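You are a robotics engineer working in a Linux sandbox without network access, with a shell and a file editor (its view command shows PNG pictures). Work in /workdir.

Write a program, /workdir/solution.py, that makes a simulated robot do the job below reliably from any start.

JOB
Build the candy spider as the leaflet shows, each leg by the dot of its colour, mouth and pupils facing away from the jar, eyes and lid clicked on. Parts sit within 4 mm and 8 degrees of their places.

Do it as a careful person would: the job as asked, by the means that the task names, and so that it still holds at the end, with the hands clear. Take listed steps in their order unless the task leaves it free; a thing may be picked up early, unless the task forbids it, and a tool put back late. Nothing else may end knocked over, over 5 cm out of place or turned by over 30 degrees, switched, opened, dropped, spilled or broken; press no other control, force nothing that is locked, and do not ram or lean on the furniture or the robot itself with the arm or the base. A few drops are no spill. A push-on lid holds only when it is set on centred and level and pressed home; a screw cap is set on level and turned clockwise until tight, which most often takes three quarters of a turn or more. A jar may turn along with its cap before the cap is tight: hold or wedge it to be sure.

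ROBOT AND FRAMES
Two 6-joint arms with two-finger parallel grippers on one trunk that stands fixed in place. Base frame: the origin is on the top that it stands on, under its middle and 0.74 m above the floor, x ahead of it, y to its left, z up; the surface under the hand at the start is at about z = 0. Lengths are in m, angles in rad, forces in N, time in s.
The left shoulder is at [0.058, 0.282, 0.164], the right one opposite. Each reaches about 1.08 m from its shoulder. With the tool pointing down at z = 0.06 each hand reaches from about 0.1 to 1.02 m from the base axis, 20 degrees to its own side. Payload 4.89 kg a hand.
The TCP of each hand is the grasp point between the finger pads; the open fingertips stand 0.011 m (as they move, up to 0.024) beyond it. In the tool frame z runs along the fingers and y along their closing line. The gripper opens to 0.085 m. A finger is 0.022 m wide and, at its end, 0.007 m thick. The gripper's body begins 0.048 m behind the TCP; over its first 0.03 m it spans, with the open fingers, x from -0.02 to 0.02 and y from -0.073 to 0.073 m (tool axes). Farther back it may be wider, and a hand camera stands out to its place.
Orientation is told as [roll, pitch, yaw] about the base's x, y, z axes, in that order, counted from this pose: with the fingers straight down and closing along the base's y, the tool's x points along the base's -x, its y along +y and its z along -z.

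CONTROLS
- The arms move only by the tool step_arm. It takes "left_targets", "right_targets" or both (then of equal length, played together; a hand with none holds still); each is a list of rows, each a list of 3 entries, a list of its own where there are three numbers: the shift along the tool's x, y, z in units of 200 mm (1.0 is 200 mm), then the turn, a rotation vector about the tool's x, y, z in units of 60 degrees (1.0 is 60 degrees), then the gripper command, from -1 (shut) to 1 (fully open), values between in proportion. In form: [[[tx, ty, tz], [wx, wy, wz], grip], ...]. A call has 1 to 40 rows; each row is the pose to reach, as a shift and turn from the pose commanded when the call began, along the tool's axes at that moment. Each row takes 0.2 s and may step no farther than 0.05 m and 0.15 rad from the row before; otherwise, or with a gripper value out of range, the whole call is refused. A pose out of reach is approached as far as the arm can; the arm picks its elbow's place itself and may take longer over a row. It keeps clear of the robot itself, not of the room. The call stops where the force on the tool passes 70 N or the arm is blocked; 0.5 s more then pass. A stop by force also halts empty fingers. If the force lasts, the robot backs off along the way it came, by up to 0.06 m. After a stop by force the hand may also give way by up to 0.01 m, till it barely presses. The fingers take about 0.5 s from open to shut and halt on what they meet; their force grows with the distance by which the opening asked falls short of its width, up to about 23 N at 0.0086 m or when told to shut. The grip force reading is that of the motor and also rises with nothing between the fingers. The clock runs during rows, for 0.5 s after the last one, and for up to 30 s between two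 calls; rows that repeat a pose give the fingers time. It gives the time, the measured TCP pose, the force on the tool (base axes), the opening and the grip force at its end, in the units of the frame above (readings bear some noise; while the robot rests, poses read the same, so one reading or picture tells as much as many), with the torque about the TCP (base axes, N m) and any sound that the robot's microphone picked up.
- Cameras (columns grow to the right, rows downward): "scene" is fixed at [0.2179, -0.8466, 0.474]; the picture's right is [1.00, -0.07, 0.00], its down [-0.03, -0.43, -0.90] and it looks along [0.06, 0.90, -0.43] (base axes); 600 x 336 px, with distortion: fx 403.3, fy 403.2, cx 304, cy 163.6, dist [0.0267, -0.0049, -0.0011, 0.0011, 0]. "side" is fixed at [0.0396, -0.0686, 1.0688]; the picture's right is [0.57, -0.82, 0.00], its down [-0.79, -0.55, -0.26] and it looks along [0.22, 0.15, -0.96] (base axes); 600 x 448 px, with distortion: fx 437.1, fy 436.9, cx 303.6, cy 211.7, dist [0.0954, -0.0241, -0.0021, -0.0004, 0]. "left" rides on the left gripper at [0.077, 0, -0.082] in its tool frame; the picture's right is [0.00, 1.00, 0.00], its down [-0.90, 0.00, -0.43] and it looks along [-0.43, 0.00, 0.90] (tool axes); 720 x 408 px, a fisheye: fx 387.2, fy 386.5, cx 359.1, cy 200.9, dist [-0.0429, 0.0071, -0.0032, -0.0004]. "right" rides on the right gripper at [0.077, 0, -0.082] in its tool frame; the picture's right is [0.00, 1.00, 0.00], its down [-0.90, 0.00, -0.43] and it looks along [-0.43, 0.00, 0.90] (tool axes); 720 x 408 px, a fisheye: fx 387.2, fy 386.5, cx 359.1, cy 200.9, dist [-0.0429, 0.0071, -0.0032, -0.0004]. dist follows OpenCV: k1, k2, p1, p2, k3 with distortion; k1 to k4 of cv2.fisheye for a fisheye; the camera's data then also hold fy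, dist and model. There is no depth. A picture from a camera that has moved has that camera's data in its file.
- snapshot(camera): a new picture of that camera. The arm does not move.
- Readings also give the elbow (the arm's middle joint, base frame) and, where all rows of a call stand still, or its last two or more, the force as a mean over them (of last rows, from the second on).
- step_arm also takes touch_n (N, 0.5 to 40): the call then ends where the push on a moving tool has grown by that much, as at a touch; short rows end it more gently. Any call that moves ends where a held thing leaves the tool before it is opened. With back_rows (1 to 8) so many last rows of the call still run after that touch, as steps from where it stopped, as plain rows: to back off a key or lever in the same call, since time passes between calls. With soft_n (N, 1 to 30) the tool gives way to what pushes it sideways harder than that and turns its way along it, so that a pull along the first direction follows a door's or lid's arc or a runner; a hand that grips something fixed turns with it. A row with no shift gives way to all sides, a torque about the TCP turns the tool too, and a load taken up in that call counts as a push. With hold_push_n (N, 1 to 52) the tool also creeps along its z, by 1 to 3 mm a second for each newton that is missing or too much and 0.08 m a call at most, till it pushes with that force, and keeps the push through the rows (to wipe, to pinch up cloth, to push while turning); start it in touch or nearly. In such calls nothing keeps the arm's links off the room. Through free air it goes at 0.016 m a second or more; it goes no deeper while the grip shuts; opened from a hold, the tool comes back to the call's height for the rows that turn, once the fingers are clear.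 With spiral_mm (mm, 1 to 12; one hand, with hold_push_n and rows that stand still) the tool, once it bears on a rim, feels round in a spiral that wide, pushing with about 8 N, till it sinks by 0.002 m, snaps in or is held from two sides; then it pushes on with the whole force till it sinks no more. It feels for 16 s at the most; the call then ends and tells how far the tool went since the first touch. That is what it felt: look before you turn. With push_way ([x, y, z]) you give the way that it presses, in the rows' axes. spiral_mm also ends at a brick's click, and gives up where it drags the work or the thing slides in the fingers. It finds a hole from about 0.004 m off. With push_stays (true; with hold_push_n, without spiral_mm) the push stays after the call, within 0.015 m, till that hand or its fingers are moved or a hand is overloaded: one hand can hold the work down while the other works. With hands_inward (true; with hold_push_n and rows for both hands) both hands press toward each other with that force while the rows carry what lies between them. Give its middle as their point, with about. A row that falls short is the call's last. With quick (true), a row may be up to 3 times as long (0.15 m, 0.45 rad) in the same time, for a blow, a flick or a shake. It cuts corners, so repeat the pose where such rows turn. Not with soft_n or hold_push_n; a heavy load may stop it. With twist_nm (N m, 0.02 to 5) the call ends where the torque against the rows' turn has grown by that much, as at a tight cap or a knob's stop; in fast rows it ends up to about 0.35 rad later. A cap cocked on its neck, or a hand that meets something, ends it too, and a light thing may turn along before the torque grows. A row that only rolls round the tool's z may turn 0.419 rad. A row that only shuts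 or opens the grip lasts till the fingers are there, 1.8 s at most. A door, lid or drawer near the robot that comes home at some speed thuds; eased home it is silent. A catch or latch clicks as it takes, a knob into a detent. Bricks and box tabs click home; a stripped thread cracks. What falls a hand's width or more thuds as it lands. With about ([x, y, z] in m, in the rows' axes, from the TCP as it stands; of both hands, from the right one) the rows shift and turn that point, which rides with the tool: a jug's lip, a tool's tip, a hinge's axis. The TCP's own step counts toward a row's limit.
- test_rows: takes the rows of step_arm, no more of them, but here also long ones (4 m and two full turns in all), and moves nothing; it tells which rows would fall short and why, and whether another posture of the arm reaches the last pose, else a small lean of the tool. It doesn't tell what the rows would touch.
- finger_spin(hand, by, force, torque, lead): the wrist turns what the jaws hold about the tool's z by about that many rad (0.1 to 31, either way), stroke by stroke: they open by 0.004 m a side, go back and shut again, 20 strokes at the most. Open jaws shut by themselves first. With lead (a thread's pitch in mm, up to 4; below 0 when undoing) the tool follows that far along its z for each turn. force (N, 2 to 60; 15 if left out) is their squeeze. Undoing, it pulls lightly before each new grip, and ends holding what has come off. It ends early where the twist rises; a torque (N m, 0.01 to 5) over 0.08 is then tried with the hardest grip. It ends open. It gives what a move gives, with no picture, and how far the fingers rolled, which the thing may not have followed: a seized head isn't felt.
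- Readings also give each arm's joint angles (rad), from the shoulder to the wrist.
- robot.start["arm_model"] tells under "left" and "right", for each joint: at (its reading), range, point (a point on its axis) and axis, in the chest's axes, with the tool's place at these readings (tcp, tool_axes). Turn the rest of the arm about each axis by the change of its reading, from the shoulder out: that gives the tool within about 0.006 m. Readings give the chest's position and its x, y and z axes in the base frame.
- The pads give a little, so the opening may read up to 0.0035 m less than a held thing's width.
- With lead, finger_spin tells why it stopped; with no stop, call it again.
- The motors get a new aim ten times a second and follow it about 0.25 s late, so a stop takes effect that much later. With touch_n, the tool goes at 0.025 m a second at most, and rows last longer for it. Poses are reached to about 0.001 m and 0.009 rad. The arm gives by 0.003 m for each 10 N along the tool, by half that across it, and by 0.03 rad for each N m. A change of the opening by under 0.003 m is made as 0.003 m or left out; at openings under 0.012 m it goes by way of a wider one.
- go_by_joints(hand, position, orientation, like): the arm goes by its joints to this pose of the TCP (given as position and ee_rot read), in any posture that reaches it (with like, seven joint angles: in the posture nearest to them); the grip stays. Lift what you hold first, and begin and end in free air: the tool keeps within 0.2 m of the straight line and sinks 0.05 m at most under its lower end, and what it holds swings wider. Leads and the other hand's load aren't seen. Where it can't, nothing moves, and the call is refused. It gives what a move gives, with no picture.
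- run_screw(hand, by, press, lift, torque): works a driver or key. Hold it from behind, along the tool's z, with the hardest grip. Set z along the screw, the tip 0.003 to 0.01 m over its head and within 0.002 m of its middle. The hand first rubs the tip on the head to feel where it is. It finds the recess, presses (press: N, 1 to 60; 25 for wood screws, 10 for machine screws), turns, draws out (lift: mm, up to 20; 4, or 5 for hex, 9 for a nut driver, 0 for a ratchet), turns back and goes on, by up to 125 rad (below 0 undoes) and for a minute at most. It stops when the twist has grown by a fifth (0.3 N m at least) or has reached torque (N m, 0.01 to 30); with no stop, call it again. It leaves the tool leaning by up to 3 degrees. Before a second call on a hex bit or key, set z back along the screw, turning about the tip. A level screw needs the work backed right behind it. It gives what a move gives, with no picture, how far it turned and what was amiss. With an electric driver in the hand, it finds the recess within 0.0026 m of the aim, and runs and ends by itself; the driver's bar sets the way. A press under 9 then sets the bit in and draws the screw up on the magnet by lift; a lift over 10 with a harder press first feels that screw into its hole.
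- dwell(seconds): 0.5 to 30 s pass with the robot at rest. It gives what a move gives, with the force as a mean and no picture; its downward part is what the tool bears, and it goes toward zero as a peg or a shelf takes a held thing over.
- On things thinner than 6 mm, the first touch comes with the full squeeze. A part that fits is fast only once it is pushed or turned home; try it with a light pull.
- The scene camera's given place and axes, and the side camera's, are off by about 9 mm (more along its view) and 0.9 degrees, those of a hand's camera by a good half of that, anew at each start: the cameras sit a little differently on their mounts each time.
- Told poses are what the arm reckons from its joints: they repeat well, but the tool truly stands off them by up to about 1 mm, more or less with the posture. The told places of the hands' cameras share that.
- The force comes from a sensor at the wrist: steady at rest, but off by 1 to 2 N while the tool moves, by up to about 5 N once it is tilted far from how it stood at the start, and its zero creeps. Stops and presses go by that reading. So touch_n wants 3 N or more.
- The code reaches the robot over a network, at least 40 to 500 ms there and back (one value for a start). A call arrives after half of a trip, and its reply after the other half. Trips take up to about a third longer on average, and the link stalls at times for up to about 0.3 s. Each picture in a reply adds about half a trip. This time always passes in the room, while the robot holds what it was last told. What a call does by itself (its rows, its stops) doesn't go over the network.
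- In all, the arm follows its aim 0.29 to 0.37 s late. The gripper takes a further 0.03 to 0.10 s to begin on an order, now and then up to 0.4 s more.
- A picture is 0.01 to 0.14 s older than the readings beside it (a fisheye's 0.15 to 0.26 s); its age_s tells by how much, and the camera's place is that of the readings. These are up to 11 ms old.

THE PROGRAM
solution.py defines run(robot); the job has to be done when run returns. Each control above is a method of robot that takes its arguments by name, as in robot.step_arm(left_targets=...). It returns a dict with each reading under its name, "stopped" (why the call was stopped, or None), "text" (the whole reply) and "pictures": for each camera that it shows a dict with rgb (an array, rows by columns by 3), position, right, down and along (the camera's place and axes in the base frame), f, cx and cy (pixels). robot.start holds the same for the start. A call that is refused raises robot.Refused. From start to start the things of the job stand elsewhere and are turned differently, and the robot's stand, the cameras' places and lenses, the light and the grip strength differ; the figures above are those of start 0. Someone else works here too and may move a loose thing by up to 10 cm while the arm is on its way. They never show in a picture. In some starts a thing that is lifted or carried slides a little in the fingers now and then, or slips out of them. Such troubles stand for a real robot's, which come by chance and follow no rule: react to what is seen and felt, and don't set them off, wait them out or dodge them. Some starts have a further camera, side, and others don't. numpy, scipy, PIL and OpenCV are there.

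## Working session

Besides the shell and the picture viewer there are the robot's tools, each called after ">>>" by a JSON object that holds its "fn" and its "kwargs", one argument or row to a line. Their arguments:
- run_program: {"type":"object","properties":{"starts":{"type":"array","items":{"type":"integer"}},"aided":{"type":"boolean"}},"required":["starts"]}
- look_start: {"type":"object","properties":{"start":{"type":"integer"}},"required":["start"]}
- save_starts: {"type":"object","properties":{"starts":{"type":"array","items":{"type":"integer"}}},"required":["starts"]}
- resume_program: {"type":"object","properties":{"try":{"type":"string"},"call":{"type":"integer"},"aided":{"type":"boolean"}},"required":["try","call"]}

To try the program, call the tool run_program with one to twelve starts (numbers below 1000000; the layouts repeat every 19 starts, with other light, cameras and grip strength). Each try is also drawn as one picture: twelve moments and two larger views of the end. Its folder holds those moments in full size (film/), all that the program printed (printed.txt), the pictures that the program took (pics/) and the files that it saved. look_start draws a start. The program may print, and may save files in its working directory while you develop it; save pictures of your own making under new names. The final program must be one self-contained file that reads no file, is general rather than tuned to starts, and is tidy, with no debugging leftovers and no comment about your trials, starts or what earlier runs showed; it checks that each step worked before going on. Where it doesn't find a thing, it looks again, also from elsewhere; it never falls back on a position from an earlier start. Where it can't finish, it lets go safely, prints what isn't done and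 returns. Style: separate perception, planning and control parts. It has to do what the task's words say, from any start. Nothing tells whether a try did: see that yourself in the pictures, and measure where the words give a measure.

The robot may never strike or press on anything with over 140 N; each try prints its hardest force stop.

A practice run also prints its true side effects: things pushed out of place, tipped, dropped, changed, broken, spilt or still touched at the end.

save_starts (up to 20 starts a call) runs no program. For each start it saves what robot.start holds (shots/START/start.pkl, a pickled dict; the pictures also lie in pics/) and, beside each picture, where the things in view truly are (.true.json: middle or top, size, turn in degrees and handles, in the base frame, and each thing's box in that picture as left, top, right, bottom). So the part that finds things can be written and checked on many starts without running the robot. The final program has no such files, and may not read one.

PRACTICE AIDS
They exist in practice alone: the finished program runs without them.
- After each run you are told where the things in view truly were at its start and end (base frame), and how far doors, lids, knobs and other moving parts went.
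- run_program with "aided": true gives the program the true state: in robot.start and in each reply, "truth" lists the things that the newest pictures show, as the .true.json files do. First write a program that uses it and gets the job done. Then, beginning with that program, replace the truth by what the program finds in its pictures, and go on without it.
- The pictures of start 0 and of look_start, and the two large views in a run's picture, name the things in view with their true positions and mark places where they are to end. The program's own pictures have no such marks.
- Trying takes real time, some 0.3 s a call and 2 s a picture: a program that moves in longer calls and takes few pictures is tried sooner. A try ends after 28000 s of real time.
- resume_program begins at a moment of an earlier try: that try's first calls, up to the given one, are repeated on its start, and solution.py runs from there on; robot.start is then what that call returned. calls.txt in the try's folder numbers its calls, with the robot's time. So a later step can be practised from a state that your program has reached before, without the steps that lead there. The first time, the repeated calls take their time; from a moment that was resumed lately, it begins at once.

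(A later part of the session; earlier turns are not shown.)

```bash
cd /workdir && tail -n +151 layouts.txt | grep -v "spider leg" ; grep "spider leg" layouts.txt | awk '{print $(NF-3), $(NF-2)}' | sort | uniq -c
```

```text
    spider body [0.368, -0.01, 0.017] [0.102, 0.207, 0.022] -90.0 0 [0.006, 0.028] 
    spider head [0.225, 0.395, 0.04] [0.048, 0.048, 0.068] -137.0 0 [0.006, 0.074] 
== 9 ['scene', 'right', 'left', 'side'] [0.5642, 0.2392, 0.3578] [0.521, -0.208, 0.3194] [0.0, 0.0, 0.0] [0.0, 0.0, 0.0] [-0.0001, 0.0, 0.164] [0.0971 0.8489 0.424 ]
    candy spider leaflet [0.644, -0.01, 0.133] [0.42, 0.193, 0.265] -90.0 0 [0.0, 0.265] 
    cobweb lid [0.291, -0.344, 0.014] [0.046, 0.046, 0.015] 178.0 0 [0.006, 0.021] 
    globe jar [0.467, -0.364, 0.044] [0.058, 0.058, 0.076] -111.0 0 [0.006, 0.082] 
    googly eye [0.417, 0.313, 0.017] [0.022, 0.022, 0.022] 100.0 0 [0.006, 0.028] 
    googly eye [0.502, 0.251, 0.017] [0.022, 0.022, 0.022] 161.0 0 [0.006, 0.028] 
    spider board [0.374, -0.01, 0.014] [0.86, 0.32, 0.028] -90.0 0 [0.0, 0.028] 
    spider body [0.368, -0.01, 0.017] [0.102, 0.207, 0.022] -90.0 0 [0.006, 0.028] 
    spider head [0.245, 0.356, 0.04] [0.048, 0.048, 0.068] -101.0 0 [0.006, 0.074] 
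== 10 ['scene', 'right', 'left', 'side'] [0.5485, 0.2455, 0.3077] [0.6136, -0.2166, 0.3011] [0.0, 0.0, 0.0] [0.0, 0.0, 0.0] [-0.0, -0.0001, 0.1638] [0.0277 0.7821 0.376 ]
    candy spider leaflet [0.594, -0.06, 0.133] [0.42, 0.193, 0.265] -90.0 0 [0.0, 0.265] 
    cobweb lid [0.25, -0.419, 0.014] [0.046, 0.046, 0.015] -112.0 0 [0.006, 0.021] 
    globe jar [0.378, -0.377, 0.044] [0.058, 0.058, 0.076] -109.0 0 [0.006, 0.082] 
    googly eye [0.301, 0.304, 0.017] [0.022, 0.022, 0.022] 111.0 0 [0.006, 0.028] 
    googly eye [0.438, 0.333, 0.017] [0.022, 0.022, 0.022] -18.0 0 [0.006, 0.028] 
    spider board [0.324, -0.06, 0.014] [0.86, 0.32, 0.028] -90.0 0 [0.0, 0.028] 
    spider body [0.318, -0.06, 0.017] [0.102, 0.207, 0.022] -90.0 0 [0.006, 0.028] 
    spider head [0.229, 0.268, 0.04] [0.048, 0.048, 0.068] -38.0 0 [0.006, 0.074] 
== 11 ['scene', 'right', 'left', 'side'] [0.5483, 0.2647, 0.3472] [0.576, -0.2187, 0.3328] [0.0, 0.0, 0.0] [0.0, 0.0, 0.0] [0.0001, 0.0002, 0.1639] [0.2458 0.7998 0.5535]
    candy spider leaflet [0.597, -0.089, 0.133] [0.42, 0.193, 0.265] -90.0 0 [0.0, 0.265] 
    cobweb lid [0.265, -0.382, 0.014] [0.046, 0.046, 0.015] -17.0 0 [0.006, 0.021] 
    globe jar [0.308, -0.557, 0.03] [0.058, 0.058, 0.076] 33.0 73 [-0.02, 0.079] 
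    googly eye [0.325, 0.325, 0.017] [0.022, 0.022, 0.022] -170.0 0 [0.006, 0.028] 
    googly eye [0.408, 0.328, 0.017] [0.022, 0.022, 0.022] 143.0 0 [0.006, 0.028] 
    spider board [0.324, -0.06, 0.014] [0.86, 0.32, 0.028] -90.0 0 [0.0, 0.028] 
    spider body [0.318, -0.06, 0.017] [0.102, 0.207, 0.022] -90.0 0 [0.006, 0.028] 
    spider head [0.183, 0.32, 0.04] [0.048, 0.048, 0.068] 165.0 0 [0.006, 0.074] 
== 12 ['scene', 'right', 'left', 'side'] [0.5565, 0.0714, 0.309] [0.5109, -0.4405, 0.2758] [0.0, 0.0, 0.002] [0.0, 0.0, 0.0] [-0.0002, 0.0001, 0.1639] [0.1984 0.7892 0.3213]
    candy spider leaflet [0.594, -0.11, 0.133] [0.42, 0.193, 0.265] -90.0 0 [0.0, 0.265] 
    cobweb lid [0.275, -0.481, 0.014] [0.046, 0.046, 0.015] 32.0 0 [0.006, 0.021] 
    globe jar [0.431, -0.509, 0.044] [0.058, 0.058, 0.076] 172.0 0 [0.006, 0.082] 
    googly eye [0.332, 0.206, 0.017] [0.022, 0.022, 0.022] 30.0 0 [0.006, 0.028] 
    googly eye [0.37, 0.26, 0.017] [0.022, 0.022, 0.022] -179.0 0 [0.006, 0.028] 
    spider board [0.324, -0.11, 0.014] [0.86, 0.32, 0.028] -90.0 0 [0.0, 0.028] 
    spider body [0.319, -0.11, 0.017] [0.102, 0.207, 0.022] -90.0 0 [0.006, 0.028] 
    spider head [0.097, 0.155, 0.034] [0.048, 0.048, 0.068] -65.0 0 [0.0, 0.068] 
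== 13 ['scene', 'right', 'left', 'side'] [0.5462, 0.1296, 0.3284] [0.6213, -0.3218, 0.3483] [-0.002, 0.0, 0.003] [0.0, 0.0, 0.002] [-0.0, -0.0, 0.1641] [-0.0338 -0.9146  0.5059]
    candy spider leaflet [0.644, -0.11, 0.133] [0.42, 0.193, 0.265] -90.0 0 [0.0, 0.265] 
    cobweb lid [0.288, -0.495, 0.014] [0.046, 0.046, 0.015] 5.0 0 [0.006, 0.021] 
    globe jar [0.487, -0.487, 0.044] [0.058, 0.058, 0.076] 149.0 0 [0.006, 0.082] 
    googly eye [0.387, 0.225, 0.017] [0.022, 0.022, 0.022] 165.0 0 [0.006, 0.028] 
    googly eye [0.444, 0.382, 0.011] [0.022, 0.022, 0.022] -170.0 77 [-0.005, 0.026] 
    spider board [0.374, -0.11, 0.014] [0.86, 0.32, 0.028] -90.0 0 [0.0, 0.028] 
    spider body [0.369, -0.11, 0.017] [0.102, 0.207, 0.022] -90.0 0 [0.006, 0.028] 
    spider head [0.222, 0.243, 0.04] [0.048, 0.048, 0.068] 162.0 0 [0.006, 0.074] 
== 14 ['scene', 'right', 'left', 'side'] [0.54, 0.1513, 0.3298] [0.5785, -0.3125, 0.2561] [0.0, 0.0, 0.0] [0.0, 0.0, -0.003] [-0.0001, -0.0002, 0.164] [0.5412 0.8704 0.4073]
    candy spider leaflet [0.596, -0.104, 0.133] [0.42, 0.193, 0.265] -90.0 0 [0.0, 0.265] 
    cobweb lid [0.281, -0.418, 0.014] [0.046, 0.046, 0.015] -70.0 0 [0.006, 0.021] 
    globe jar [0.446, -0.434, 0.044] [0.058, 0.058, 0.076] 149.0 0 [0.006, 0.082] 
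    googly eye [0.328, 0.418, 0.011] [0.022, 0.022, 0.022] 68.0 168 [-0.002, 0.024] 
    googly eye [0.45, 0.285, 0.017] [0.022, 0.022, 0.022] 77.0 0 [0.006, 0.028] 
    spider board [0.324, -0.06, 0.014] [0.86, 0.32, 0.028] -90.0 0 [0.0, 0.028] 
    spider body [0.318, -0.06, 0.017] [0.102, 0.207, 0.022] -90.0 0 [0.006, 0.028] 
    spider head [0.153, 0.248, 0.034] [0.048, 0.048, 0.068] 66.0 0 [0.0, 0.068] 
== 15 ['scene', 'right', 'left', 'side'] [0.5106, 0.2321, 0.3249] [0.5987, -0.1872, 0.3036] [0.002, 0.0, 0.0] [0.0, 0.0, 0.0] [0.0001, -0.0002, 0.164] [0.1832 0.8333 0.3885]
    candy spider leaflet [0.644, -0.01, 0.133] [0.42, 0.193, 0.265] -90.0 0 [0.0, 0.265] 
    cobweb lid [0.301, -0.445, 0.013] [0.046, 0.046, 0.015] -176.0 14 [0.0, 0.026] 
    globe jar [0.448, -0.382, 0.044] [0.058, 0.058, 0.076] -36.0 0 [0.006, 0.082] 
    googly eye [0.355, 0.298, 0.017] [0.022, 0.022, 0.022] 19.0 0 [0.006, 0.028] 
    googly eye [0.511, 0.27, 0.017] [0.022, 0.022, 0.022] -159.0 0 [0.006, 0.028] 
    spider board [0.374, -0.01, 0.014] [0.86, 0.32, 0.028] -90.0 0 [0.0, 0.028] 
    spider body [0.368, -0.01, 0.017] [0.102, 0.207, 0.022] -90.0 0 [0.006, 0.028] 
    spider head [0.175, 0.281, 0.034] [0.048, 0.048, 0.068] 92.0 0 [0.0, 0.068] 
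== 16 ['scene', 'right', 'left', 'side'] [0.5726, 0.3068, 0.3148] [0.5814, -0.1539, 0.3139] [0.0, 0.0, 0.0] [0.0, 0.002, 0.0] [0.0, 0.0, 0.1638] [ 0.5648 -0.7383  0.4442]
    candy spider leaflet [0.594, -0.01, 0.133] [0.42, 0.193, 0.265] -90.0 0 [0.0, 0.265] 
    cobweb lid [0.26, -0.314, 0.014] [0.046, 0.046, 0.015] -81.0 0 [0.006, 0.021] 
    globe jar [0.448, -0.248, 0.044] [0.058, 0.058, 0.076] -9.0 0 [0.006, 0.082] 
    googly eye [0.301, 0.431, 0.011] [0.022, 0.022, 0.022] 50.0 0 [0.0, 0.022] 
    googly eye [0.405, 0.393, 0.017] [0.022, 0.022, 0.022] -14.0 0 [0.006, 0.028] 
    spider board [0.324, -0.01, 0.014] [0.86, 0.32, 0.028] -90.0 0 [0.0, 0.028] 
    spider body [0.318, -0.01, 0.017] [0.102, 0.207, 0.022] -90.0 0 [0.006, 0.028] 
    spider head [0.056, 0.231, 0.034] [0.048, 0.048, 0.068] -9.0 0 [0.0, 0.068] 
== 17 ['scene', 'right', 'left', 'side'] [0.5199, 0.2103, 0.3429] [0.5248, -0.1977, 0.3101] [0.0, 0.0, 0.0] [0.002, 0.002, 0.0] [-0.0001, -0.0001, 0.1639] [0.1432 0.8537 0.3721]
    candy spider leaflet [0.646, 0.015, 0.133] [0.42, 0.193, 0.265] -90.0 0 [0.0, 0.265] 
    cobweb lid [0.329, -0.384, 0.014] [0.046, 0.046, 0.015] -84.0 0 [0.006, 0.021] 
    globe jar [0.452, -0.382, 0.044] [0.058, 0.058, 0.076] 146.0 0 [0.006, 0.082] 
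    googly eye [0.401, 0.327, 0.017] [0.022, 0.022, 0.022] 144.0 0 [0.006, 0.028] 
    googly eye [0.458, 0.277, 0.017] [0.022, 0.022, 0.022] -95.0 0 [0.006, 0.028] 
    spider board [0.374, -0.06, 0.014] [0.86, 0.32, 0.028] -90.0 0 [0.0, 0.028] 
    spider body [0.368, -0.06, 0.017] [0.102, 0.207, 0.022] -90.0 0 [0.006, 0.028] 
    spider head [0.283, 0.353, 0.04] [0.048, 0.048, 0.068] 119.0 0 [0.006, 0.074] 
== 18 ['scene', 'right', 'left', 'side'] [0.5117, 0.3264, 0.2697] [0.5867, -0.1804, 0.2618] [0.0, 0.0, 0.0] [0.0, 0.0, 0.0] [0.0, -0.0, 0.1642] [ 0.2521 -0.9041  0.4587]
    candy spider leaflet [0.644, 0.04, 0.133] [0.42, 0.193, 0.265] -90.0 0 [0.0, 0.265] 
    cobweb lid [0.32, -0.272, 0.014] [0.046, 0.046, 0.015] 134.0 0 [0.006, 0.021] 
    globe jar [0.436, -0.389, 0.044] [0.058, 0.058, 0.076] 162.0 0 [0.006, 0.082] 
    googly eye [0.426, 0.354, 0.017] [0.022, 0.022, 0.022] -50.0 0 [0.006, 0.028] 
    googly eye [0.488, 0.319, 0.017] [0.022, 0.022, 0.022] 14.0 0 [0.006, 0.028] 
    spider board [0.374, 0.04, 0.014] [0.86, 0.32, 0.028] -90.0 0 [0.0, 0.028] 
    spider body [0.368, 0.04, 0.017] [0.102, 0.207, 0.022] -90.0 0 [0.006, 0.028] 
    spider head [0.136, 0.287, 0.034] [0.048, 0.048, 0.068] 129.0 0 [0.0, 0.068] 
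     76 -90.0 0
     76 90.0 0
```

View /workdir/v/scene0.png

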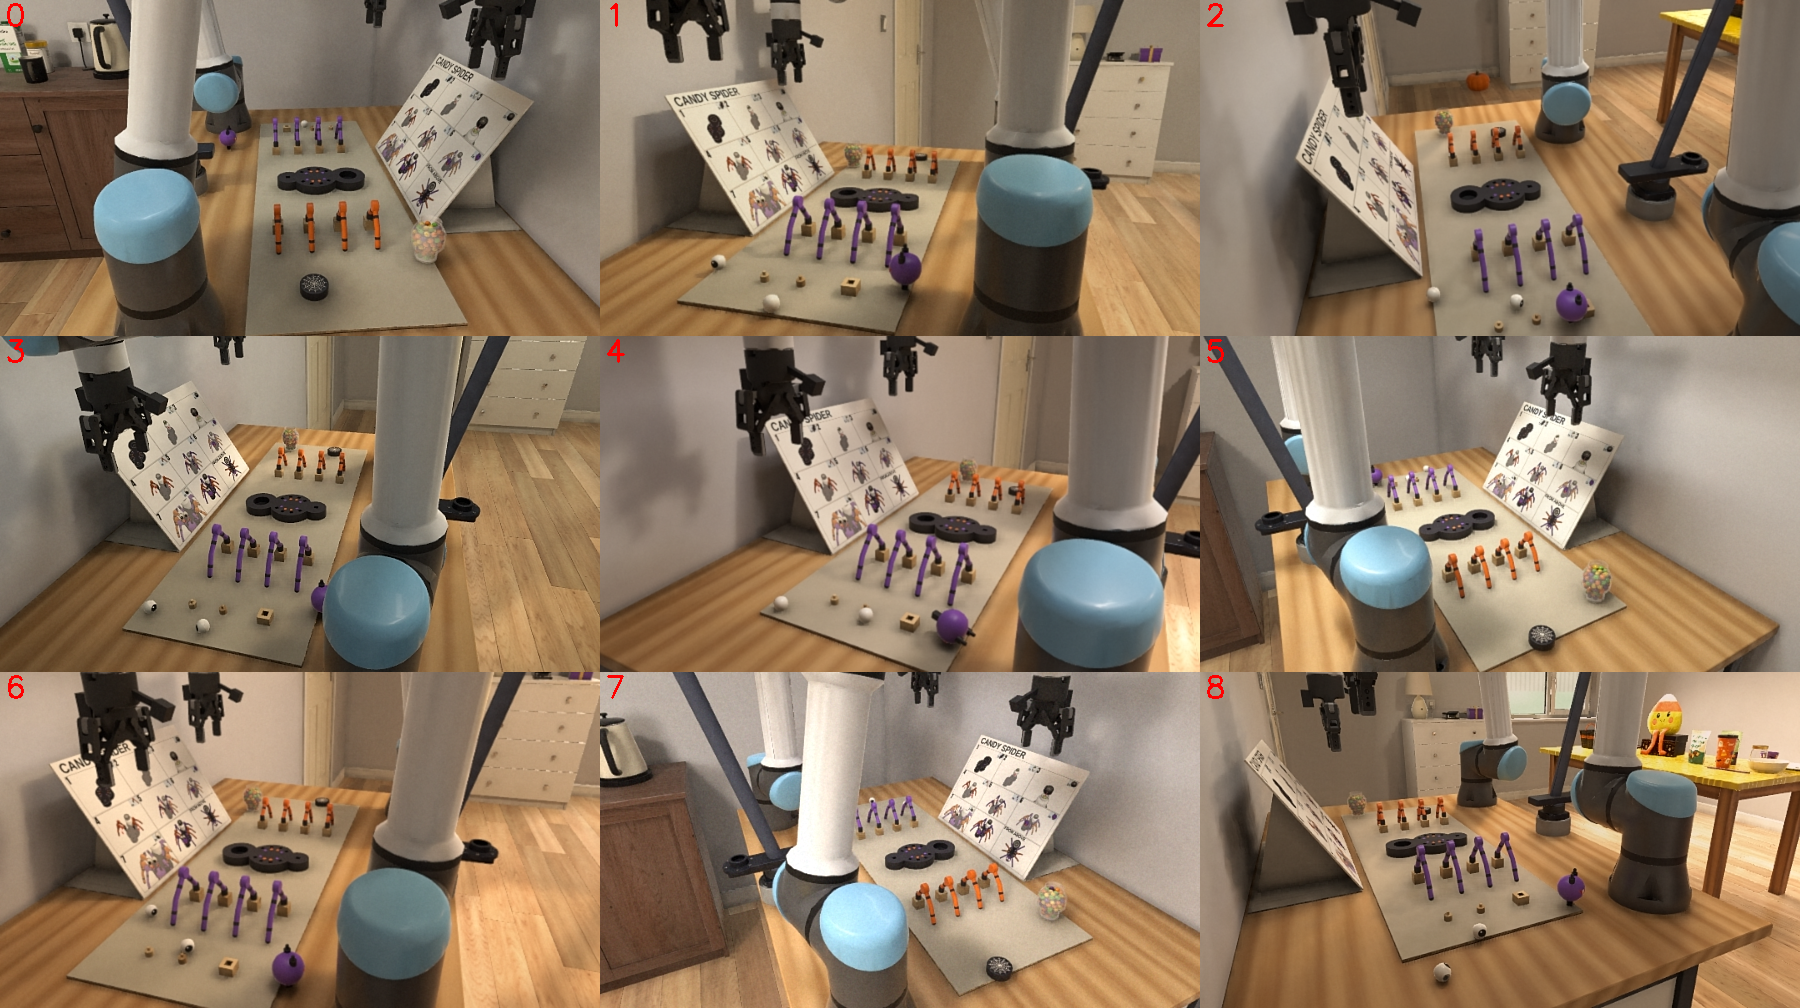

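View /workdir/v/side0.png

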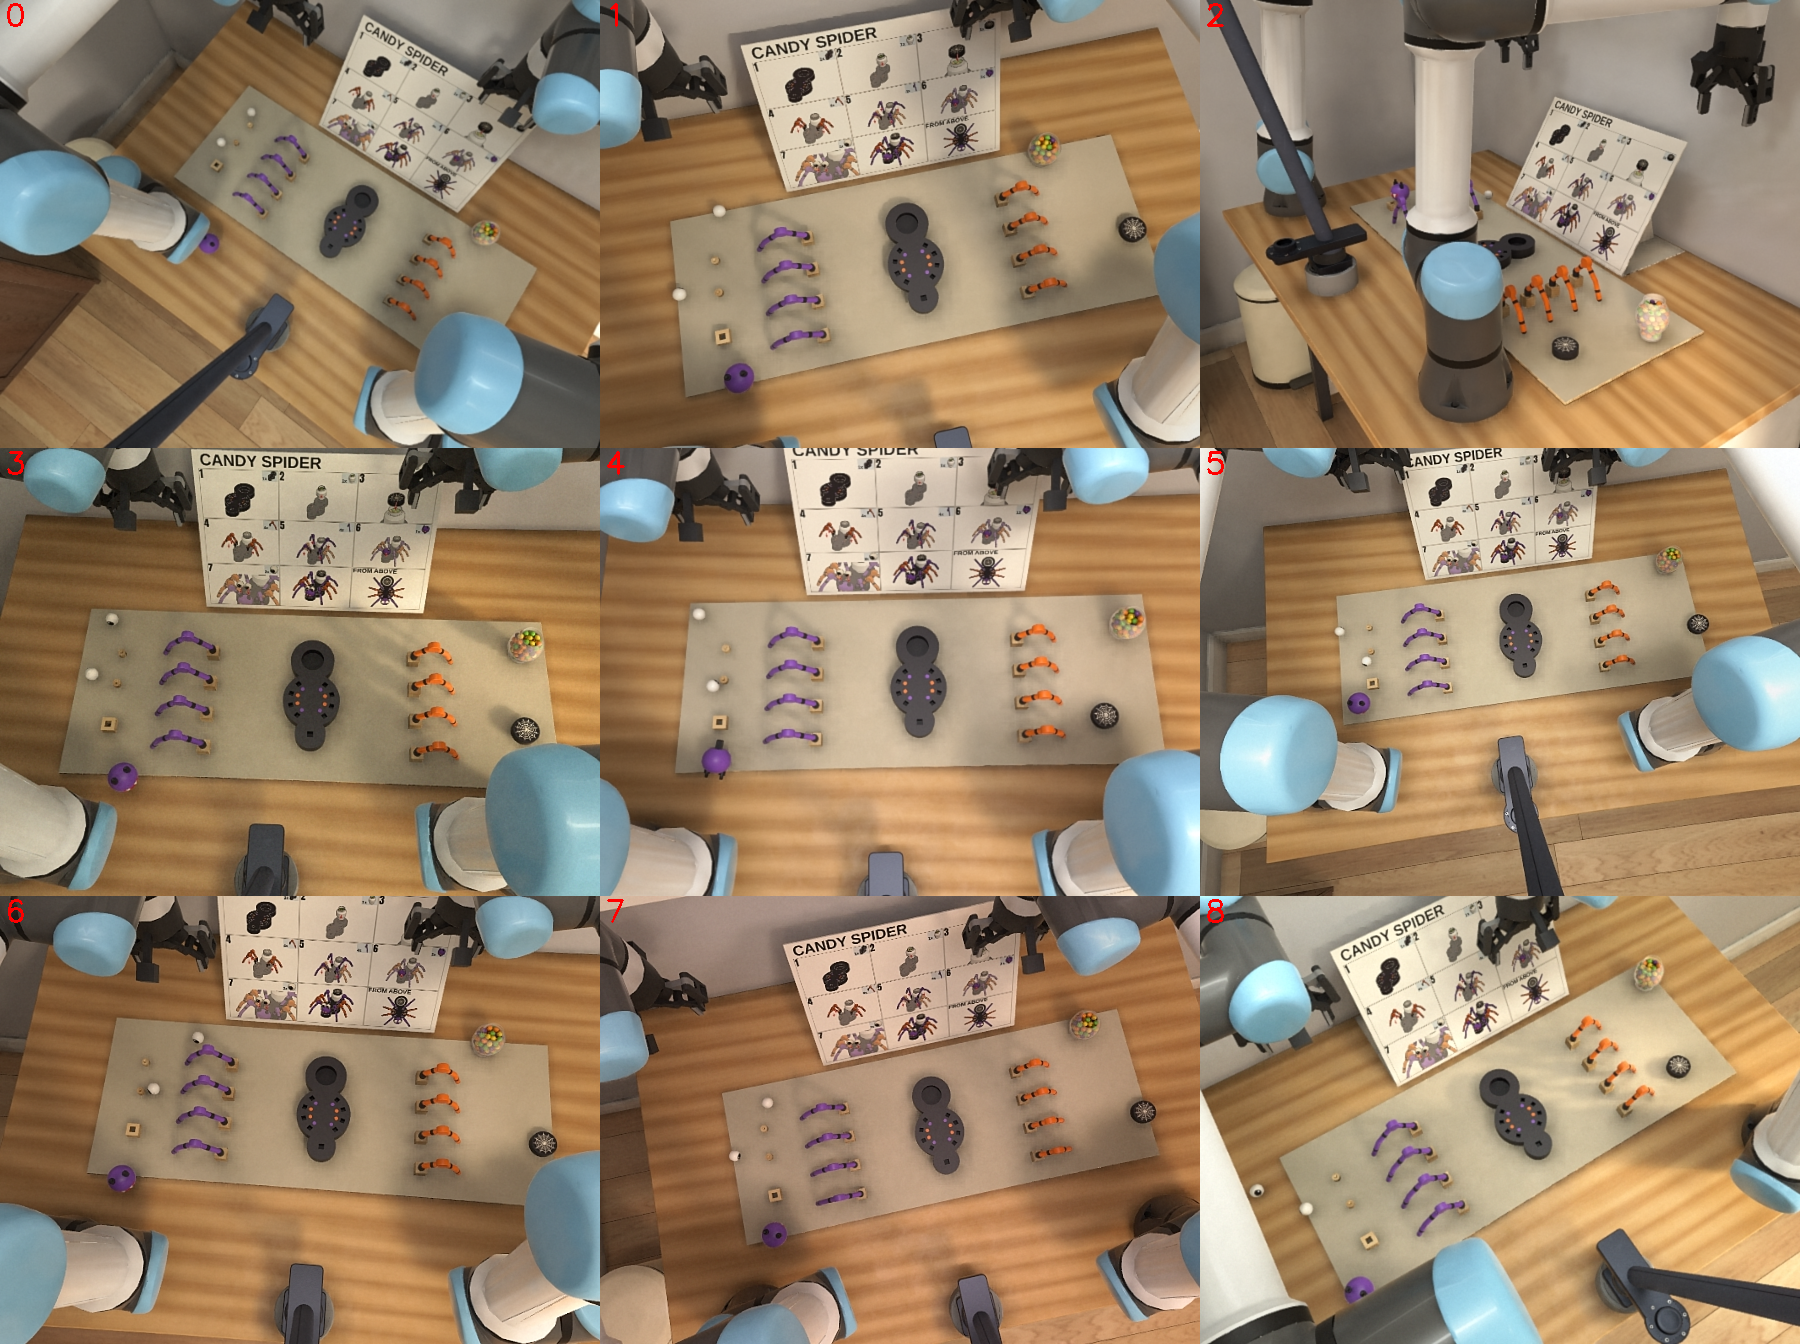

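```bash
cd /workdir && python3 -c "
import cv2,numpy as np
ims=[]
for i in [11,13,14,15,16,12]:
    a=cv2.imread(f'shots/{i}/pics/000_side.png'); cv2.putText(a,str(i),(5,25),0,1,(0,0,255),2)
    ims.append(a)
cv2.imwrite('v/a.png',np.vstack([np.hstack(ims[:3]),np.hstack(ims[3:])]))
"
```

```text
(no output)
```

View /workdir/v/a.png

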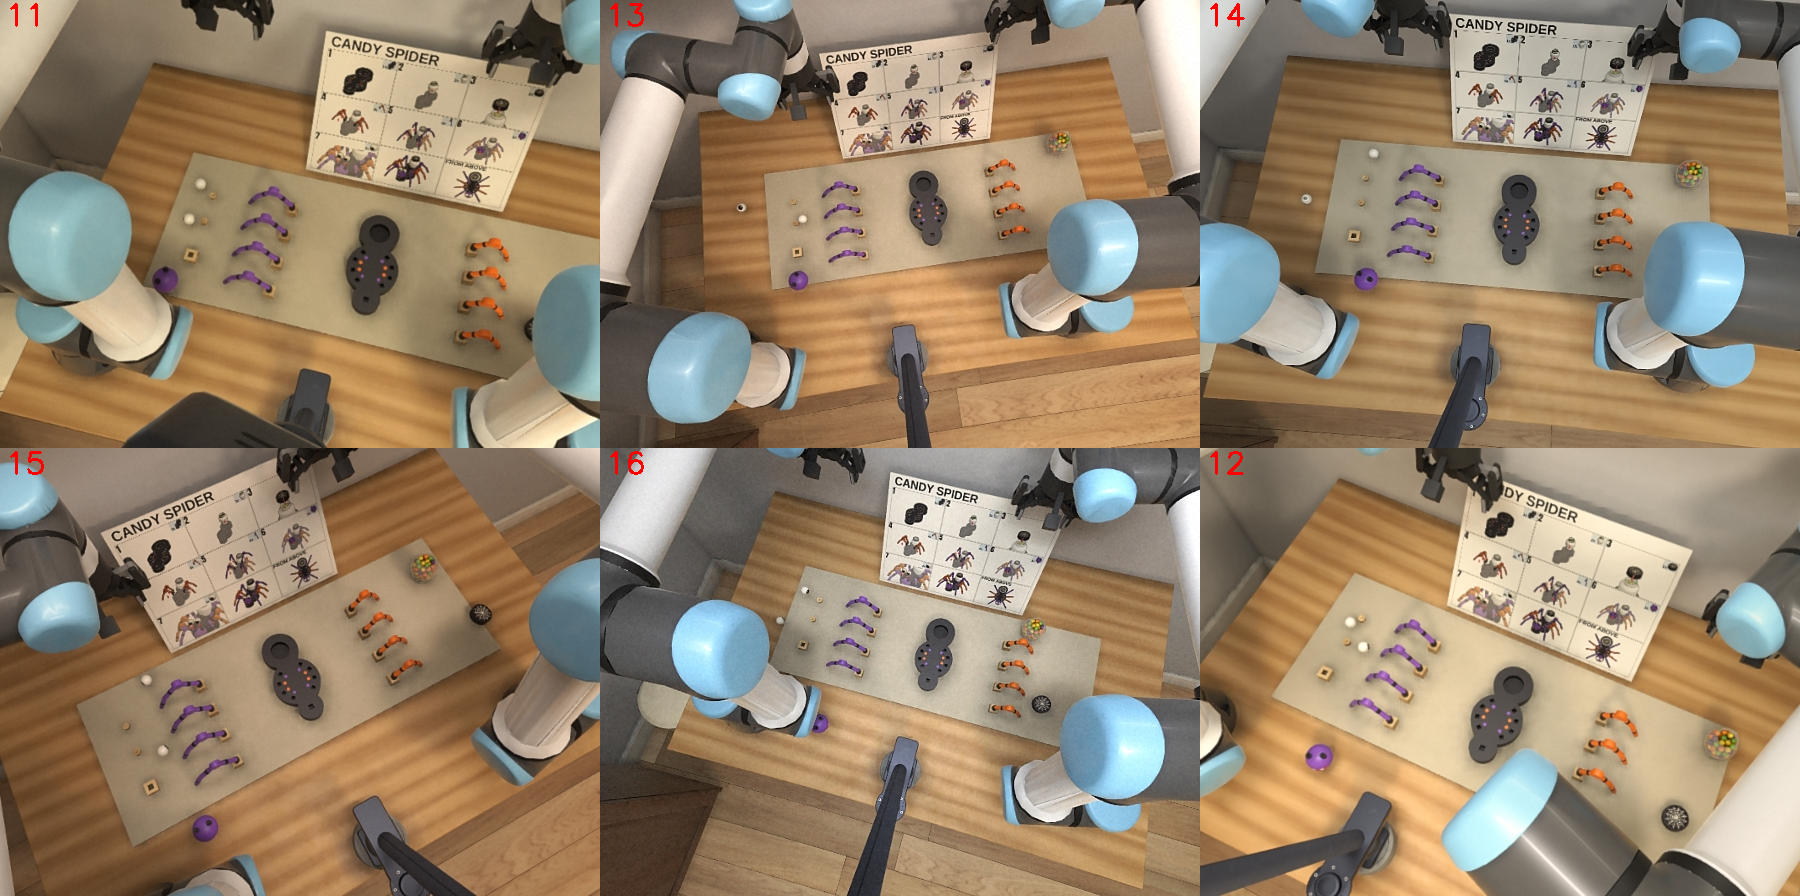

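>>> {"fn": "look_start", "kwargs": {
  "start": 11
}}

```text
time: 0.0
left_position: [0.5483, 0.2647, 0.3472]
left_ee_rot: [0.0, 0.0, 0.0]
left_ft_force: [0.0, 0.0, 0.0]
left_torque: [0.0, 0.0, 0.0]
left_grip_width: 0.0852
left_gripper_force: 0.1
left_joint angles: [0.044, 0.005, 0.0, 1.564, 1.571, 1.571, 0.044]
left_elbow: [0.0621, 0.413, 0.5892]
right_position: [0.576, -0.2187, 0.3328]
right_ee_rot: [0.0, 0.0, 0.0]
right_ft_force: [0.0, 0.0, 0.0]
right_torque: [0.0, 0.0, 0.0]
right_grip_width: 0.0852
right_gripper_force: 0.1
right_joint angles: [0.127, 0.106, 0.0, 1.494, 1.6, 1.571, 0.127]
right_elbow: [0.1039, -0.4071, 0.5871]
chest position: [0.0001, 0.0002, 0.1639]
chest axes: [[1.0, 0.0, 0.0], [0.0, 1.0, 0.0], [0.0, 0.0, 1.0]]
pictures: runs/002_start11/pics/000_scene.png, runs/002_start11/pics/000_right.png, runs/002_start11/pics/000_left.png, runs/002_start11/pics/000_side.png
```

```bash
cd /workdir && mkdir -p dev && cat > dev/base.py <<'EOF'
import numpy as np, cv2, pickle, time
from scipy.spatial.transform import Rotation as Rot
R0 = np.diag([-1.0, 1.0, -1.0])
def rpy(r, p, y): return Rot.from_euler('xyz', [r, p, y]).as_matrix() @ R0
class Arm:
    def __init__(s, robot, side):
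        s.robot, s.side = robot, side
        s.take(robot.start); s.p, s.R = s.mp.copy(), s.mR.copy(); s.g = s.width/0.085*2-1
        s.g = float(np.clip(s.g,-1,1))
    def take(s, r):
        s.r = r
        s.mp = np.array(r[s.side+'_position']); s.mR = rpy(*r[s.side+'_ee_rot'])
        s.width = r[s.side+'_grip_width']; s.F = np.array(r[s.side+'_ft_force'])
    def rows(s, p, R, g, v=0.04, w=0.13):
        d = s.R.T @ (p - s.p); rv = Rot.from_matrix(s.R.T @ R).as_rotvec()
        n = int(max(1, np.ceil(np.linalg.norm(d)/v), np.ceil(np.linalg.norm(rv)/w)))
        return [[list(d*(i/n)/0.2), list(rv*(i/n)/(np.pi/3)), g] for i in range(1, n+1)]
    def go(s, p=None, R=None, g=None, v=0.04, w=0.13, hold=0, **kw):
        p = s.p if p is None else np.array(p, float); R = s.R if R is None else R
        g = s.g if g is None else g
        rows = s.rows(p, R, g, v, w); rows += [rows[-1]]*hold
        t=time.time()
        r = s.robot.step_arm(**{s.side+'_targets': rows}, **kw)
        s.take(r); s.g = g
        if r['stopped']: s.p, s.R = s.mp.copy(), s.mR.copy()
        else: s.p, s.R = p.copy(), R.copy()
        print(s.side, 'go', np.round(p,4), '->', s.mp, r[s.side+'_ee_rot'], 'F', s.F, 'w', s.width, r['stopped'], 't', r['time'], list(r['pictures']))
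        return r
    def look(s, target, dist, yaw=0.0, tilt=0.0):
        """camera looks at target, tilt from the vertical toward yaw"""
        R = rpy(0, -(tilt-0.4456), yaw)
        along = R @ np.array([-0.431, 0, 0.902])
        p = np.array(target) - along*dist - R @ np.array([0.077, 0, -0.082])
        return p, R
def save(name, obj): pickle.dump(obj, open(name+'.pkl','wb'))
EOF
cat dev/base.py > solution.py; cat >> solution.py <<'EOF'
def run(robot):
    L, Rr = Arm(robot,'left'), Arm(robot,'right')
    r = L.go([0.35,0.35,0.3])
    print(r['text']); print({k:v for k,v in r.items() if k not in('text','pictures')})
    r = Rr.go([0.40,-0.15,0.33])
    out=[]
    for z,x in [(0.195,0.64),(0.125,0.59),(0.05,0.535)]:
        for y in (-0.14,-0.01,0.12):
            p,R = Rr.look([x,y,z],0.19,0,0.85)
            r = Rr.go(p,R)
            r = robot.snapshot(camera='right')
            out.append(r['pictures']['right'])
    print(r['text'])
    Rr.go([0.36,-0.01,0.25],rpy(0,0,0))
    for p,R in [Rr.look([0.318,-0.01,0.028],0.24,0,0.0),Rr.look([0.30,-0.01,0.028],0.16,0,0.2)]:
        Rr.go(p,R); r = robot.snapshot(camera='right'); out.append(r['pictures']['right'])
    Rr.go([0.36,-0.2,0.25],rpy(0,0,0))
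    for p,R in [Rr.look([0.214,-0.23,0.05],0.2,0,0.6),Rr.look([0.3,-0.23,0.05],0.2,0,0.1), Rr.look([0.473,-0.291,0.05],0.2,0,0.5),Rr.look([0.269,-0.36,0.02],0.16,0,0.5)]:
        Rr.go(p,R); r = robot.snapshot(camera='right'); out.append(r['pictures']['right'])
    for p,R in [L.look([0.214,0.22,0.05],0.22,0,0.6),L.look([0.3,0.22,0.05],0.22,0,0.1), L.look([0.307,0.376,0.02],0.16,0,0.6),L.look([0.42,0.363,0.02],0.16,0,0.6)]:
        L.go(p,R); r = robot.snapshot(camera='left'); out.append(r['pictures']['left'])
    save('shots',out)
EOF
```

```text
(no output)
```

>>> {"fn": "run_program", "kwargs": {
  "starts": [0],
  "aided": true
}}

```text
start 0: the program ran to its end; ended at 68 s after 42 calls; force stops 0; side effects: none; picture: runs/003_start0/film.png
truly, at the start (base frame, m): spider body middle [0.318, -0.01, 0.017], turned -90.0 degrees; long spider leg middle [0.214, 0.22, 0.051], turned 90.0 degrees; short spider leg middle [0.214, -0.23, 0.044], turned -90.0 degrees; short spider leg middle [0.274, -0.23, 0.044], turned -90.0 degrees; long spider leg middle [0.274, 0.22, 0.051], turned 90.0 degrees; long spider leg middle [0.334, 0.22, 0.051], turned 90.0 degrees; short spider leg middle [0.334, -0.23, 0.044], turned -90.0 degrees; short spider leg middle [0.394, -0.23, 0.044], turned -90.0 degrees; long spider leg middle [0.394, 0.22, 0.051], turned 90.0 degrees; spider head middle [0.078, 0.231, 0.034], turned 85.0 degrees; globe jar middle [0.473, -0.291, 0.044], turned 74.0 degrees; googly eye middle [0.307, 0.376, 0.017], turned 139.0 degrees; googly eye middle [0.42, 0.363, 0.017], turned 137.0 degrees; cobweb lid middle [0.269, -0.36, 0.014], turned -90.0 degrees; candy spider leaflet middle [0.594, -0.01, 0.133], turned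 -90.0 degrees; spider board middle [0.324, -0.01, 0.014], turned -90.0 degrees
truly, at the end (base frame, m): spider body middle [0.318, -0.01, 0.017], turned -90.0 degrees; long spider leg middle [0.214, 0.22, 0.051], turned 90.0 degrees; short spider leg middle [0.214, -0.23, 0.044], turned -90.0 degrees; short spider leg middle [0.274, -0.23, 0.044], turned -90.0 degrees; long spider leg middle [0.274, 0.22, 0.051], turned 90.0 degrees; long spider leg middle [0.334, 0.22, 0.051], turned 90.0 degrees; short spider leg middle [0.334, -0.23, 0.044], turned -90.0 degrees; short spider leg middle [0.394, -0.23, 0.044], turned -90.0 degrees; long spider leg middle [0.394, 0.22, 0.051], turned 90.0 degrees; spider head middle [0.078, 0.231, 0.034], turned 85.0 degrees; globe jar middle [0.473, -0.291, 0.044], turned 74.0 degrees; googly eye middle [0.307, 0.376, 0.017], turned 139.0 degrees; googly eye middle [0.42, 0.363, 0.017], turned 137.0 degrees; cobweb lid middle [0.269, -0.36, 0.014], turned -90.0 degrees; spider board middle [0.324, -0.01, 0.014], turned -90.0 degrees; candy spider leaflet middle [0.594, -0.01, 0.133], turned -90.0 degrees
1    0.2752] -> [ 0.6002 -0.0104  0.2753] [-0.003, -0.405, 0.0] F [ 1.4 -0.8 -0.6] w 0.0853 None t 9.7 []
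right go [0.6003 0.12   0.2752] -> [0.5999 0.1197 0.275 ] [-0.003, -0.405, 0.0] F [ 1.2 -0.7 -0.7] w 0.0853 None t 12.5 []
right go [ 0.5503 -0.14    0.2052] -> [ 0.5501 -0.14    0.2055] [0.002, -0.407, 0.0] F [ 1.3 -0.3 -0.5] w 0.0853 None t 15.9 []
right go [ 0.5503 -0.01    0.2052] -> [ 0.5501 -0.0101  0.2053] [-0.003, -0.405, 0.0] F [ 0.6 -0.6 -0.5] w 0.0853 None t 18.9 []
right go [0.5503 0.12   0.2052] -> [0.55   0.12   0.2052] [-0.003, -0.405, 0.0] F [ 0.8 -0.8 -0.3] w 0.0853 None t 21.8 []
right go [ 0.4953 -0.14    0.1302] -> [ 0.495  -0.1402  0.1305] [0.002, -0.407, 0.0] F [ 1.  -0.7 -0.8] w 0.0853 None t 25.4 []
right go [ 0.4953 -0.01    0.1302] -> [ 0.4953 -0.0098  0.1302] [-0.004, -0.405, 0.0] F [ 1.  -0.2 -0.1] w 0.0853 None t 28.3 []
right go [0.4953 0.12   0.1302] -> [0.4947 0.1199 0.1302] [-0.004, -0.405, 0.0] F [ 1.  -0.9 -0.8] w 0.0853 None t 31.2 []
taken
right go [ 0.36 -0.01  0.25] -> [ 0.3597 -0.0099  0.2502] [0.004, -0.003, 0.002] F [ 0.1 -0.1 -0.3] w 0.0853 None t 34.5 []
right go [ 0.3521 -0.01    0.1607] -> [ 0.3515 -0.0103  0.1605] [0.0, 0.447, -0.002] F [-1.8 -0.1  1.8] w 0.0853 None t 36.6 []
right go [ 0.323  -0.01    0.0865] -> [ 0.3226 -0.0107  0.087 ] [-0.003, 0.246, -0.002] F [-0.8  0.2  1.1] w 0.0853 None t 39.3 []
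right go [ 0.36 -0.2   0.25] -> [ 0.3594 -0.2001  0.2497] [0.003, 0.002, 0.0] F [-0.4 -0.4 -0.5] w 0.0853 None t 42.8 []
right go [ 0.1898 -0.23    0.1458] -> [ 0.1902 -0.2301  0.1459] [0.0, -0.153, -0.002] F [ 0.2 -0.1 -0.1] w 0.0853 None t 45.3 []
right go [ 0.3247 -0.23    0.1457] -> [ 0.3246 -0.2301  0.1453] [0.0, 0.347, 0.002] F [-0.9  0.   0.9] w 0.0853 None t 48.3 []
right go [ 0.4585 -0.291   0.1478] -> [ 0.4583 -0.2912  0.1478] [0.002, -0.052, 0.001] F [-0.2  0.2 -0.3] w 0.0853 None t 51.4 []
right go [ 0.2736 -0.36    0.0827] -> [ 0.2796 -0.3578  0.0848] [0.002, -0.058, 0.002] F [ 1.  -0.7  0.3] w 0.0853 None t 54.8 []
left go [0.1785 0.22   0.1623] -> [0.1786 0.2207 0.1617] [0.004, -0.154, 0.005] F [0.1 0.2 0.7] w 0.0853 None t 58.3 []
left go [0.3227 0.22   0.1656] -> [0.3229 0.2196 0.1646] [0.002, 0.346, 0.0] F [ 0.5 -0.3 -0.3] w 0.0853 None t 61.2 []
left go [0.3054 0.376  0.0828] -> [0.3058 0.3747 0.0826] [0.002, -0.155, -0.004] F [0.3 0.  0.3] w 0.0853 None t 64.2 []
left go [0.4184 0.363  0.0828] -> [0.4186 0.3627 0.0827] [0.005, -0.152, -0.003] F [-0.1  0.4  0.5] w 0.0853 None t 66.8 []
```

```bash
cd /workdir && ls runs/003_start0 runs/003_start0/pics | head -60; head -c 5000 runs/003_start0/printed.txt; head -20 runs/003_start0/calls.txt; python3 -c "
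import pickle,cv2,numpy as np
o=pickle.load(open('runs/003_start0/shots.pkl','rb'))
ims=[cv2.rotate(p['rgb'][:,:,::-1].copy(),cv2.ROTATE_180) for p in o]
cv2.imwrite('v/a.png',np.vstack([np.hstack(ims[r*3:r*3+3][::-1]) for r in range(3)]))
cv2.imwrite('v/b.png',np.vstack([np.hstack(ims[9+r*2:9+r*2+2]) for r in range(5)]))
"
```

```text
runs/003_start0:
calls.txt
film
film.png
pics
printed.txt
shots.pkl
solution.py

runs/003_start0/pics:
000_left.json
000_left.png
000_right.json
000_right.png
000_scene.json
000_scene.png
000_side.json
000_side.png
005_right.json
005_right.png
007_right.json
007_right.png
010_right.json
010_right.png
012_right.json
012_right.png
015_right.json
015_right.png
017_right.json
017_right.png
020_right.json
020_right.png
022_right.json
022_right.png
025_right.json
025_right.png
029_right.json
029_right.png
031_right.json
031_right.png
035_right.json
035_right.png
038_right.json
038_right.png
040_right.json
040_right.png
043_right.json
043_right.png
045_left.json
045_left.png
048_left.json
048_left.png
050_left.json
050_left.png
053_left.json
053_left.png
left go [0.35 0.35 0.3 ] -> [0.3503 0.3499 0.2999] [-0.002, -0.004, 0.0] F [ 0.8  0.  -0.1] w 0.0853 None t 1.8 []
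time: 1.8
left_position: [0.3503, 0.3499, 0.2999]
left_ee_rot: [-0.002, -0.004, 0.0]
left_ft_force: [0.8, 0.0, -0.1]
left_torque: [0.03, 0.15, -0.01]
left_grip_width: 0.0853
left_gripper_force: 0.1
left_joint angles: [-0.23, -0.56, 0.0, 2.086, 1.529, 1.567, -0.23]
left_elbow: [-0.158, 0.3619, 0.5238]
right_position: [0.5933, -0.1491, 0.3059]
right_ee_rot: [0.0, 0.0, 0.0]
right_ft_force: [-0.1, -0.1, 0.1]
right_torque: [0.01, -0.02, 0.0]
right_grip_width: 0.0853
right_gripper_force: 0.1
right_joint angles: [0.244, 0.218, 0.0, 1.431, 1.649, 1.571, 0.243]
right_elbow: [0.1482, -0.391, 0.579]
left joints allow a turn about the tool's z of: [2.793, -3.142]
chest position: [0.0002, 0.0, 0.164]
chest axes: [[1.0, 0.0001, 0.0], [-0.0001, 1.0, 0.0], [0.0, 0.0, 1.0]]
{'stopped': None, 'time': 1.8, 'left_position': [0.3503, 0.3499, 0.2999], 'left_ee_rot': [-0.002, -0.004, 0.0], 'left_ft_force': [0.8, 0.0, -0.1], 'left_torque': [0.03, 0.15, -0.01], 'left_grip_width': 0.0853, 'left_gripper_force': 0.1, 'left_joint angles': [-0.23, -0.56, 0.0, 2.086, 1.529, 1.567, -0.23], 'left_elbow': [-0.158, 0.3619, 0.5238], 'right_position': [0.5933, -0.1491, 0.3059], 'right_ee_rot': [0.0, 0.0, 0.0], 'right_ft_force': [-0.1, -0.1, 0.1], 'right_torque': [0.01, -0.02, 0.0], 'right_grip_width': 0.0853, 'right_gripper_force': 0.1, 'right_joint angles': [0.244, 0.218, 0.0, 1.431, 1.649, 1.571, 0.243], 'right_elbow': [0.1482, -0.391, 0.579], "left joints allow a turn about the tool's z of": [2.793, -3.142], 'chest position': [0.0002, 0.0, 0.164], 'chest axes': [[1.0, 0.0001, 0.0], [-0.0001, 1.0, 0.0], [0.0, 0.0, 1.0]], 'truth': [{'name': 'spider body', 'centre': [0.318, -0.01, 0.017], 'size': [0.102, 0.207, 0.022], 'yaw': -90.0, 'tilt': 0, 'foot_top_z': [0.006, 0.028]}, {'name': 'long spider leg', 'centre':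 [0.214, 0.22, 0.051], 'size': [0.104, 0.014, 0.092], 'yaw': 90.0, 'tilt': 0, 'foot_top_z': [0.004, 0.097]}, {'name': 'short spider leg', 'centre': [0.214, -0.23, 0.044], 'size': [0.084, 0.014, 0.079], 'yaw': -90.0, 'tilt': 0, 'foot_top_z': [0.004, 0.084]}, {'name': 'short spider leg', 'centre': [0.274, -0.23, 0.044], 'size': [0.084, 0.014, 0.079], 'yaw': -90.0, 'tilt': 0, 'foot_top_z': [0.004, 0.084]}, {'name': 'long spider leg', 'centre': [0.274, 0.22, 0.051], 'size': [0.104, 0.014, 0.092], 'yaw': 90.0, 'tilt': 0, 'foot_top_z': [0.004, 0.097]}, {'name': 'long spider leg', 'centre': [0.334, 0.22, 0.051], 'size': [0.104, 0.014, 0.092], 'yaw': 90.0, 'tilt': 0, 'foot_top_z': [0.004, 0.097]}, {'name': 'short spider leg', 'centre': [0.334, -0.23, 0.044], 'size': [0.084, 0.014, 0.079], 'yaw': -90.0, 'tilt': 0, 'foot_top_z': [0.004, 0.084]}, {'name': 'short spider leg', 'centre': [0.394, -0.23, 0.044], 'size': [0.084, 0.014, 0.079], 'yaw': -90.0, 'tilt': 0, 'foot_top_z': [0.004, 0.084]}, {'name': 'long spider leg', 'centre': [0.394, 0.22, 0.051], 'size': [0.104, 0.014, 0.092], 'yaw': 90.0, 'tilt': 0, 'foot_top_z': [0.004, 0.097]}, {'name': 'spider head', 'centre': [0.078, 0.231, 0.034], 'size': [0.048, 0.048, 0.068], 'yaw': 85.0, 'tilt': 0, 'foot_top_z': [0.0, 0.068]}, {'name': 'globe jar', 'centre': [0.473, -0.291, 0.044], 'size': [0.058, 0.058, 0.076], 'yaw': 74.0, 'tilt': 0, 'foot_top_z': [0.006, 0.082]}, {'name': 'googly eye', 'centre': [0.307, 0.376, 0.017], 'size': [0.022, 0.022, 0.022], 'yaw': 139.0, 'tilt': 0, 'foot_top_z': [0.006, 0.028]}, {'name': 'googly eye', 'centre': [0.42, 0.363, 0.017], 'size': [0.022, 0.022, 0.022], 'yaw': 137.0, 'tilt': 0, 'foot_top_z': [0.006, 0.028]}, {'name': 'cobweb lid', 'centre': [0.269, -0.36, 0.014], 'size': [0.046, 0.046, 0.015], 'yaw':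 -90.0, 'tilt': 0, 'foot_top_z': [0.006, 0.021]}, {'name': 'candy spider leaflet', 'centre': [0.594, -0.01, 0.133], 'size': [0.42, 0.193, 0.265], 'yaw': -90.0, 'tilt': 0, 'foot_top_z': [0.0, 0.265]}, {'name': 'spider board', 'centre': [0.324, -0.01, 0.014], 'size': [0.86, 0.32, 0.028], 'yaw': -90.0, 'tilt': 0, 'foot_top_z': [0.0, 0.028]}]}
right go [ 0.4  -0.15  0.33] -> [ 0.4001 -0.1502  0.3298] [0.0, -0.001, 0.0] F [-0.2  0.1  0.4] w 0.0853 None t 4.3 []
right go [ 0.6003 -0.14    0.2752] -> [ 0.6003 -0.1402  0.2759] [-0.002, -0.401, 0.0] F [ 1.1 -0.3 -0.1] w 0.0853 None t 6.7 []
right go [ 0.6003 -0.01    0.2752] -> [ 0.6002 -0.0104  0.2753] [-0.003, -0.405, 0.0] F [ 1.4 -0.8 -0.6] w 0.0853 None t 9.7 []
right go [0.6003 0.12   0.2752] -> [0.5999 0.1197 0.275 ] [-0.003, -0.405, 0.0] F [ 1.2 -0.7 -0.7] w 0.0853 None t 12.5 []
right go [ 0.5503 -0.14    0.2052] -> [ 0.5501 -0.14    0.2055] [0.002, -0.407, 0.0] F [ 1.3 -0.3 -0.5] w 0.0853 None t 15.9 []
right go [ 0.5503 -0.01    0.2052] -> [ 0.5501 -0.0101  0.2053] [-0.003, -0.405, 0.0] F [ 0.6 -0.6 -0.5] w 0.0853 None t 18.9 []
right go [0.5503 0.12   0.2052] -> [0.55   0.12   0.2052] [-0.003, -0.405, 0.0] F [ 0.8 -0.8 -0.3] w 0.0853 None t 21.8 []
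right go [ 0.4953 -0.14    0.1302] -> [ 0.495  -0.1402  1 1.8 s step_arm
2 4.3 s step_arm
3 6.7 s step_arm
4 7.2 s snapshot
5 9.7 s step_arm
6 10.2 s snapshot
7 12.5 s step_arm
8 13.0 s snapshot
9 15.9 s step_arm
10 16.6 s snapshot
11 18.9 s step_arm
12 19.5 s snapshot
13 21.8 s step_arm
14 22.5 s snapshot
15 25.4 s step_arm
16 26.0 s snapshot
17 28.3 s step_arm
18 28.9 s snapshot
19 31.2 s step_arm
20 31.8 s snapshot
```

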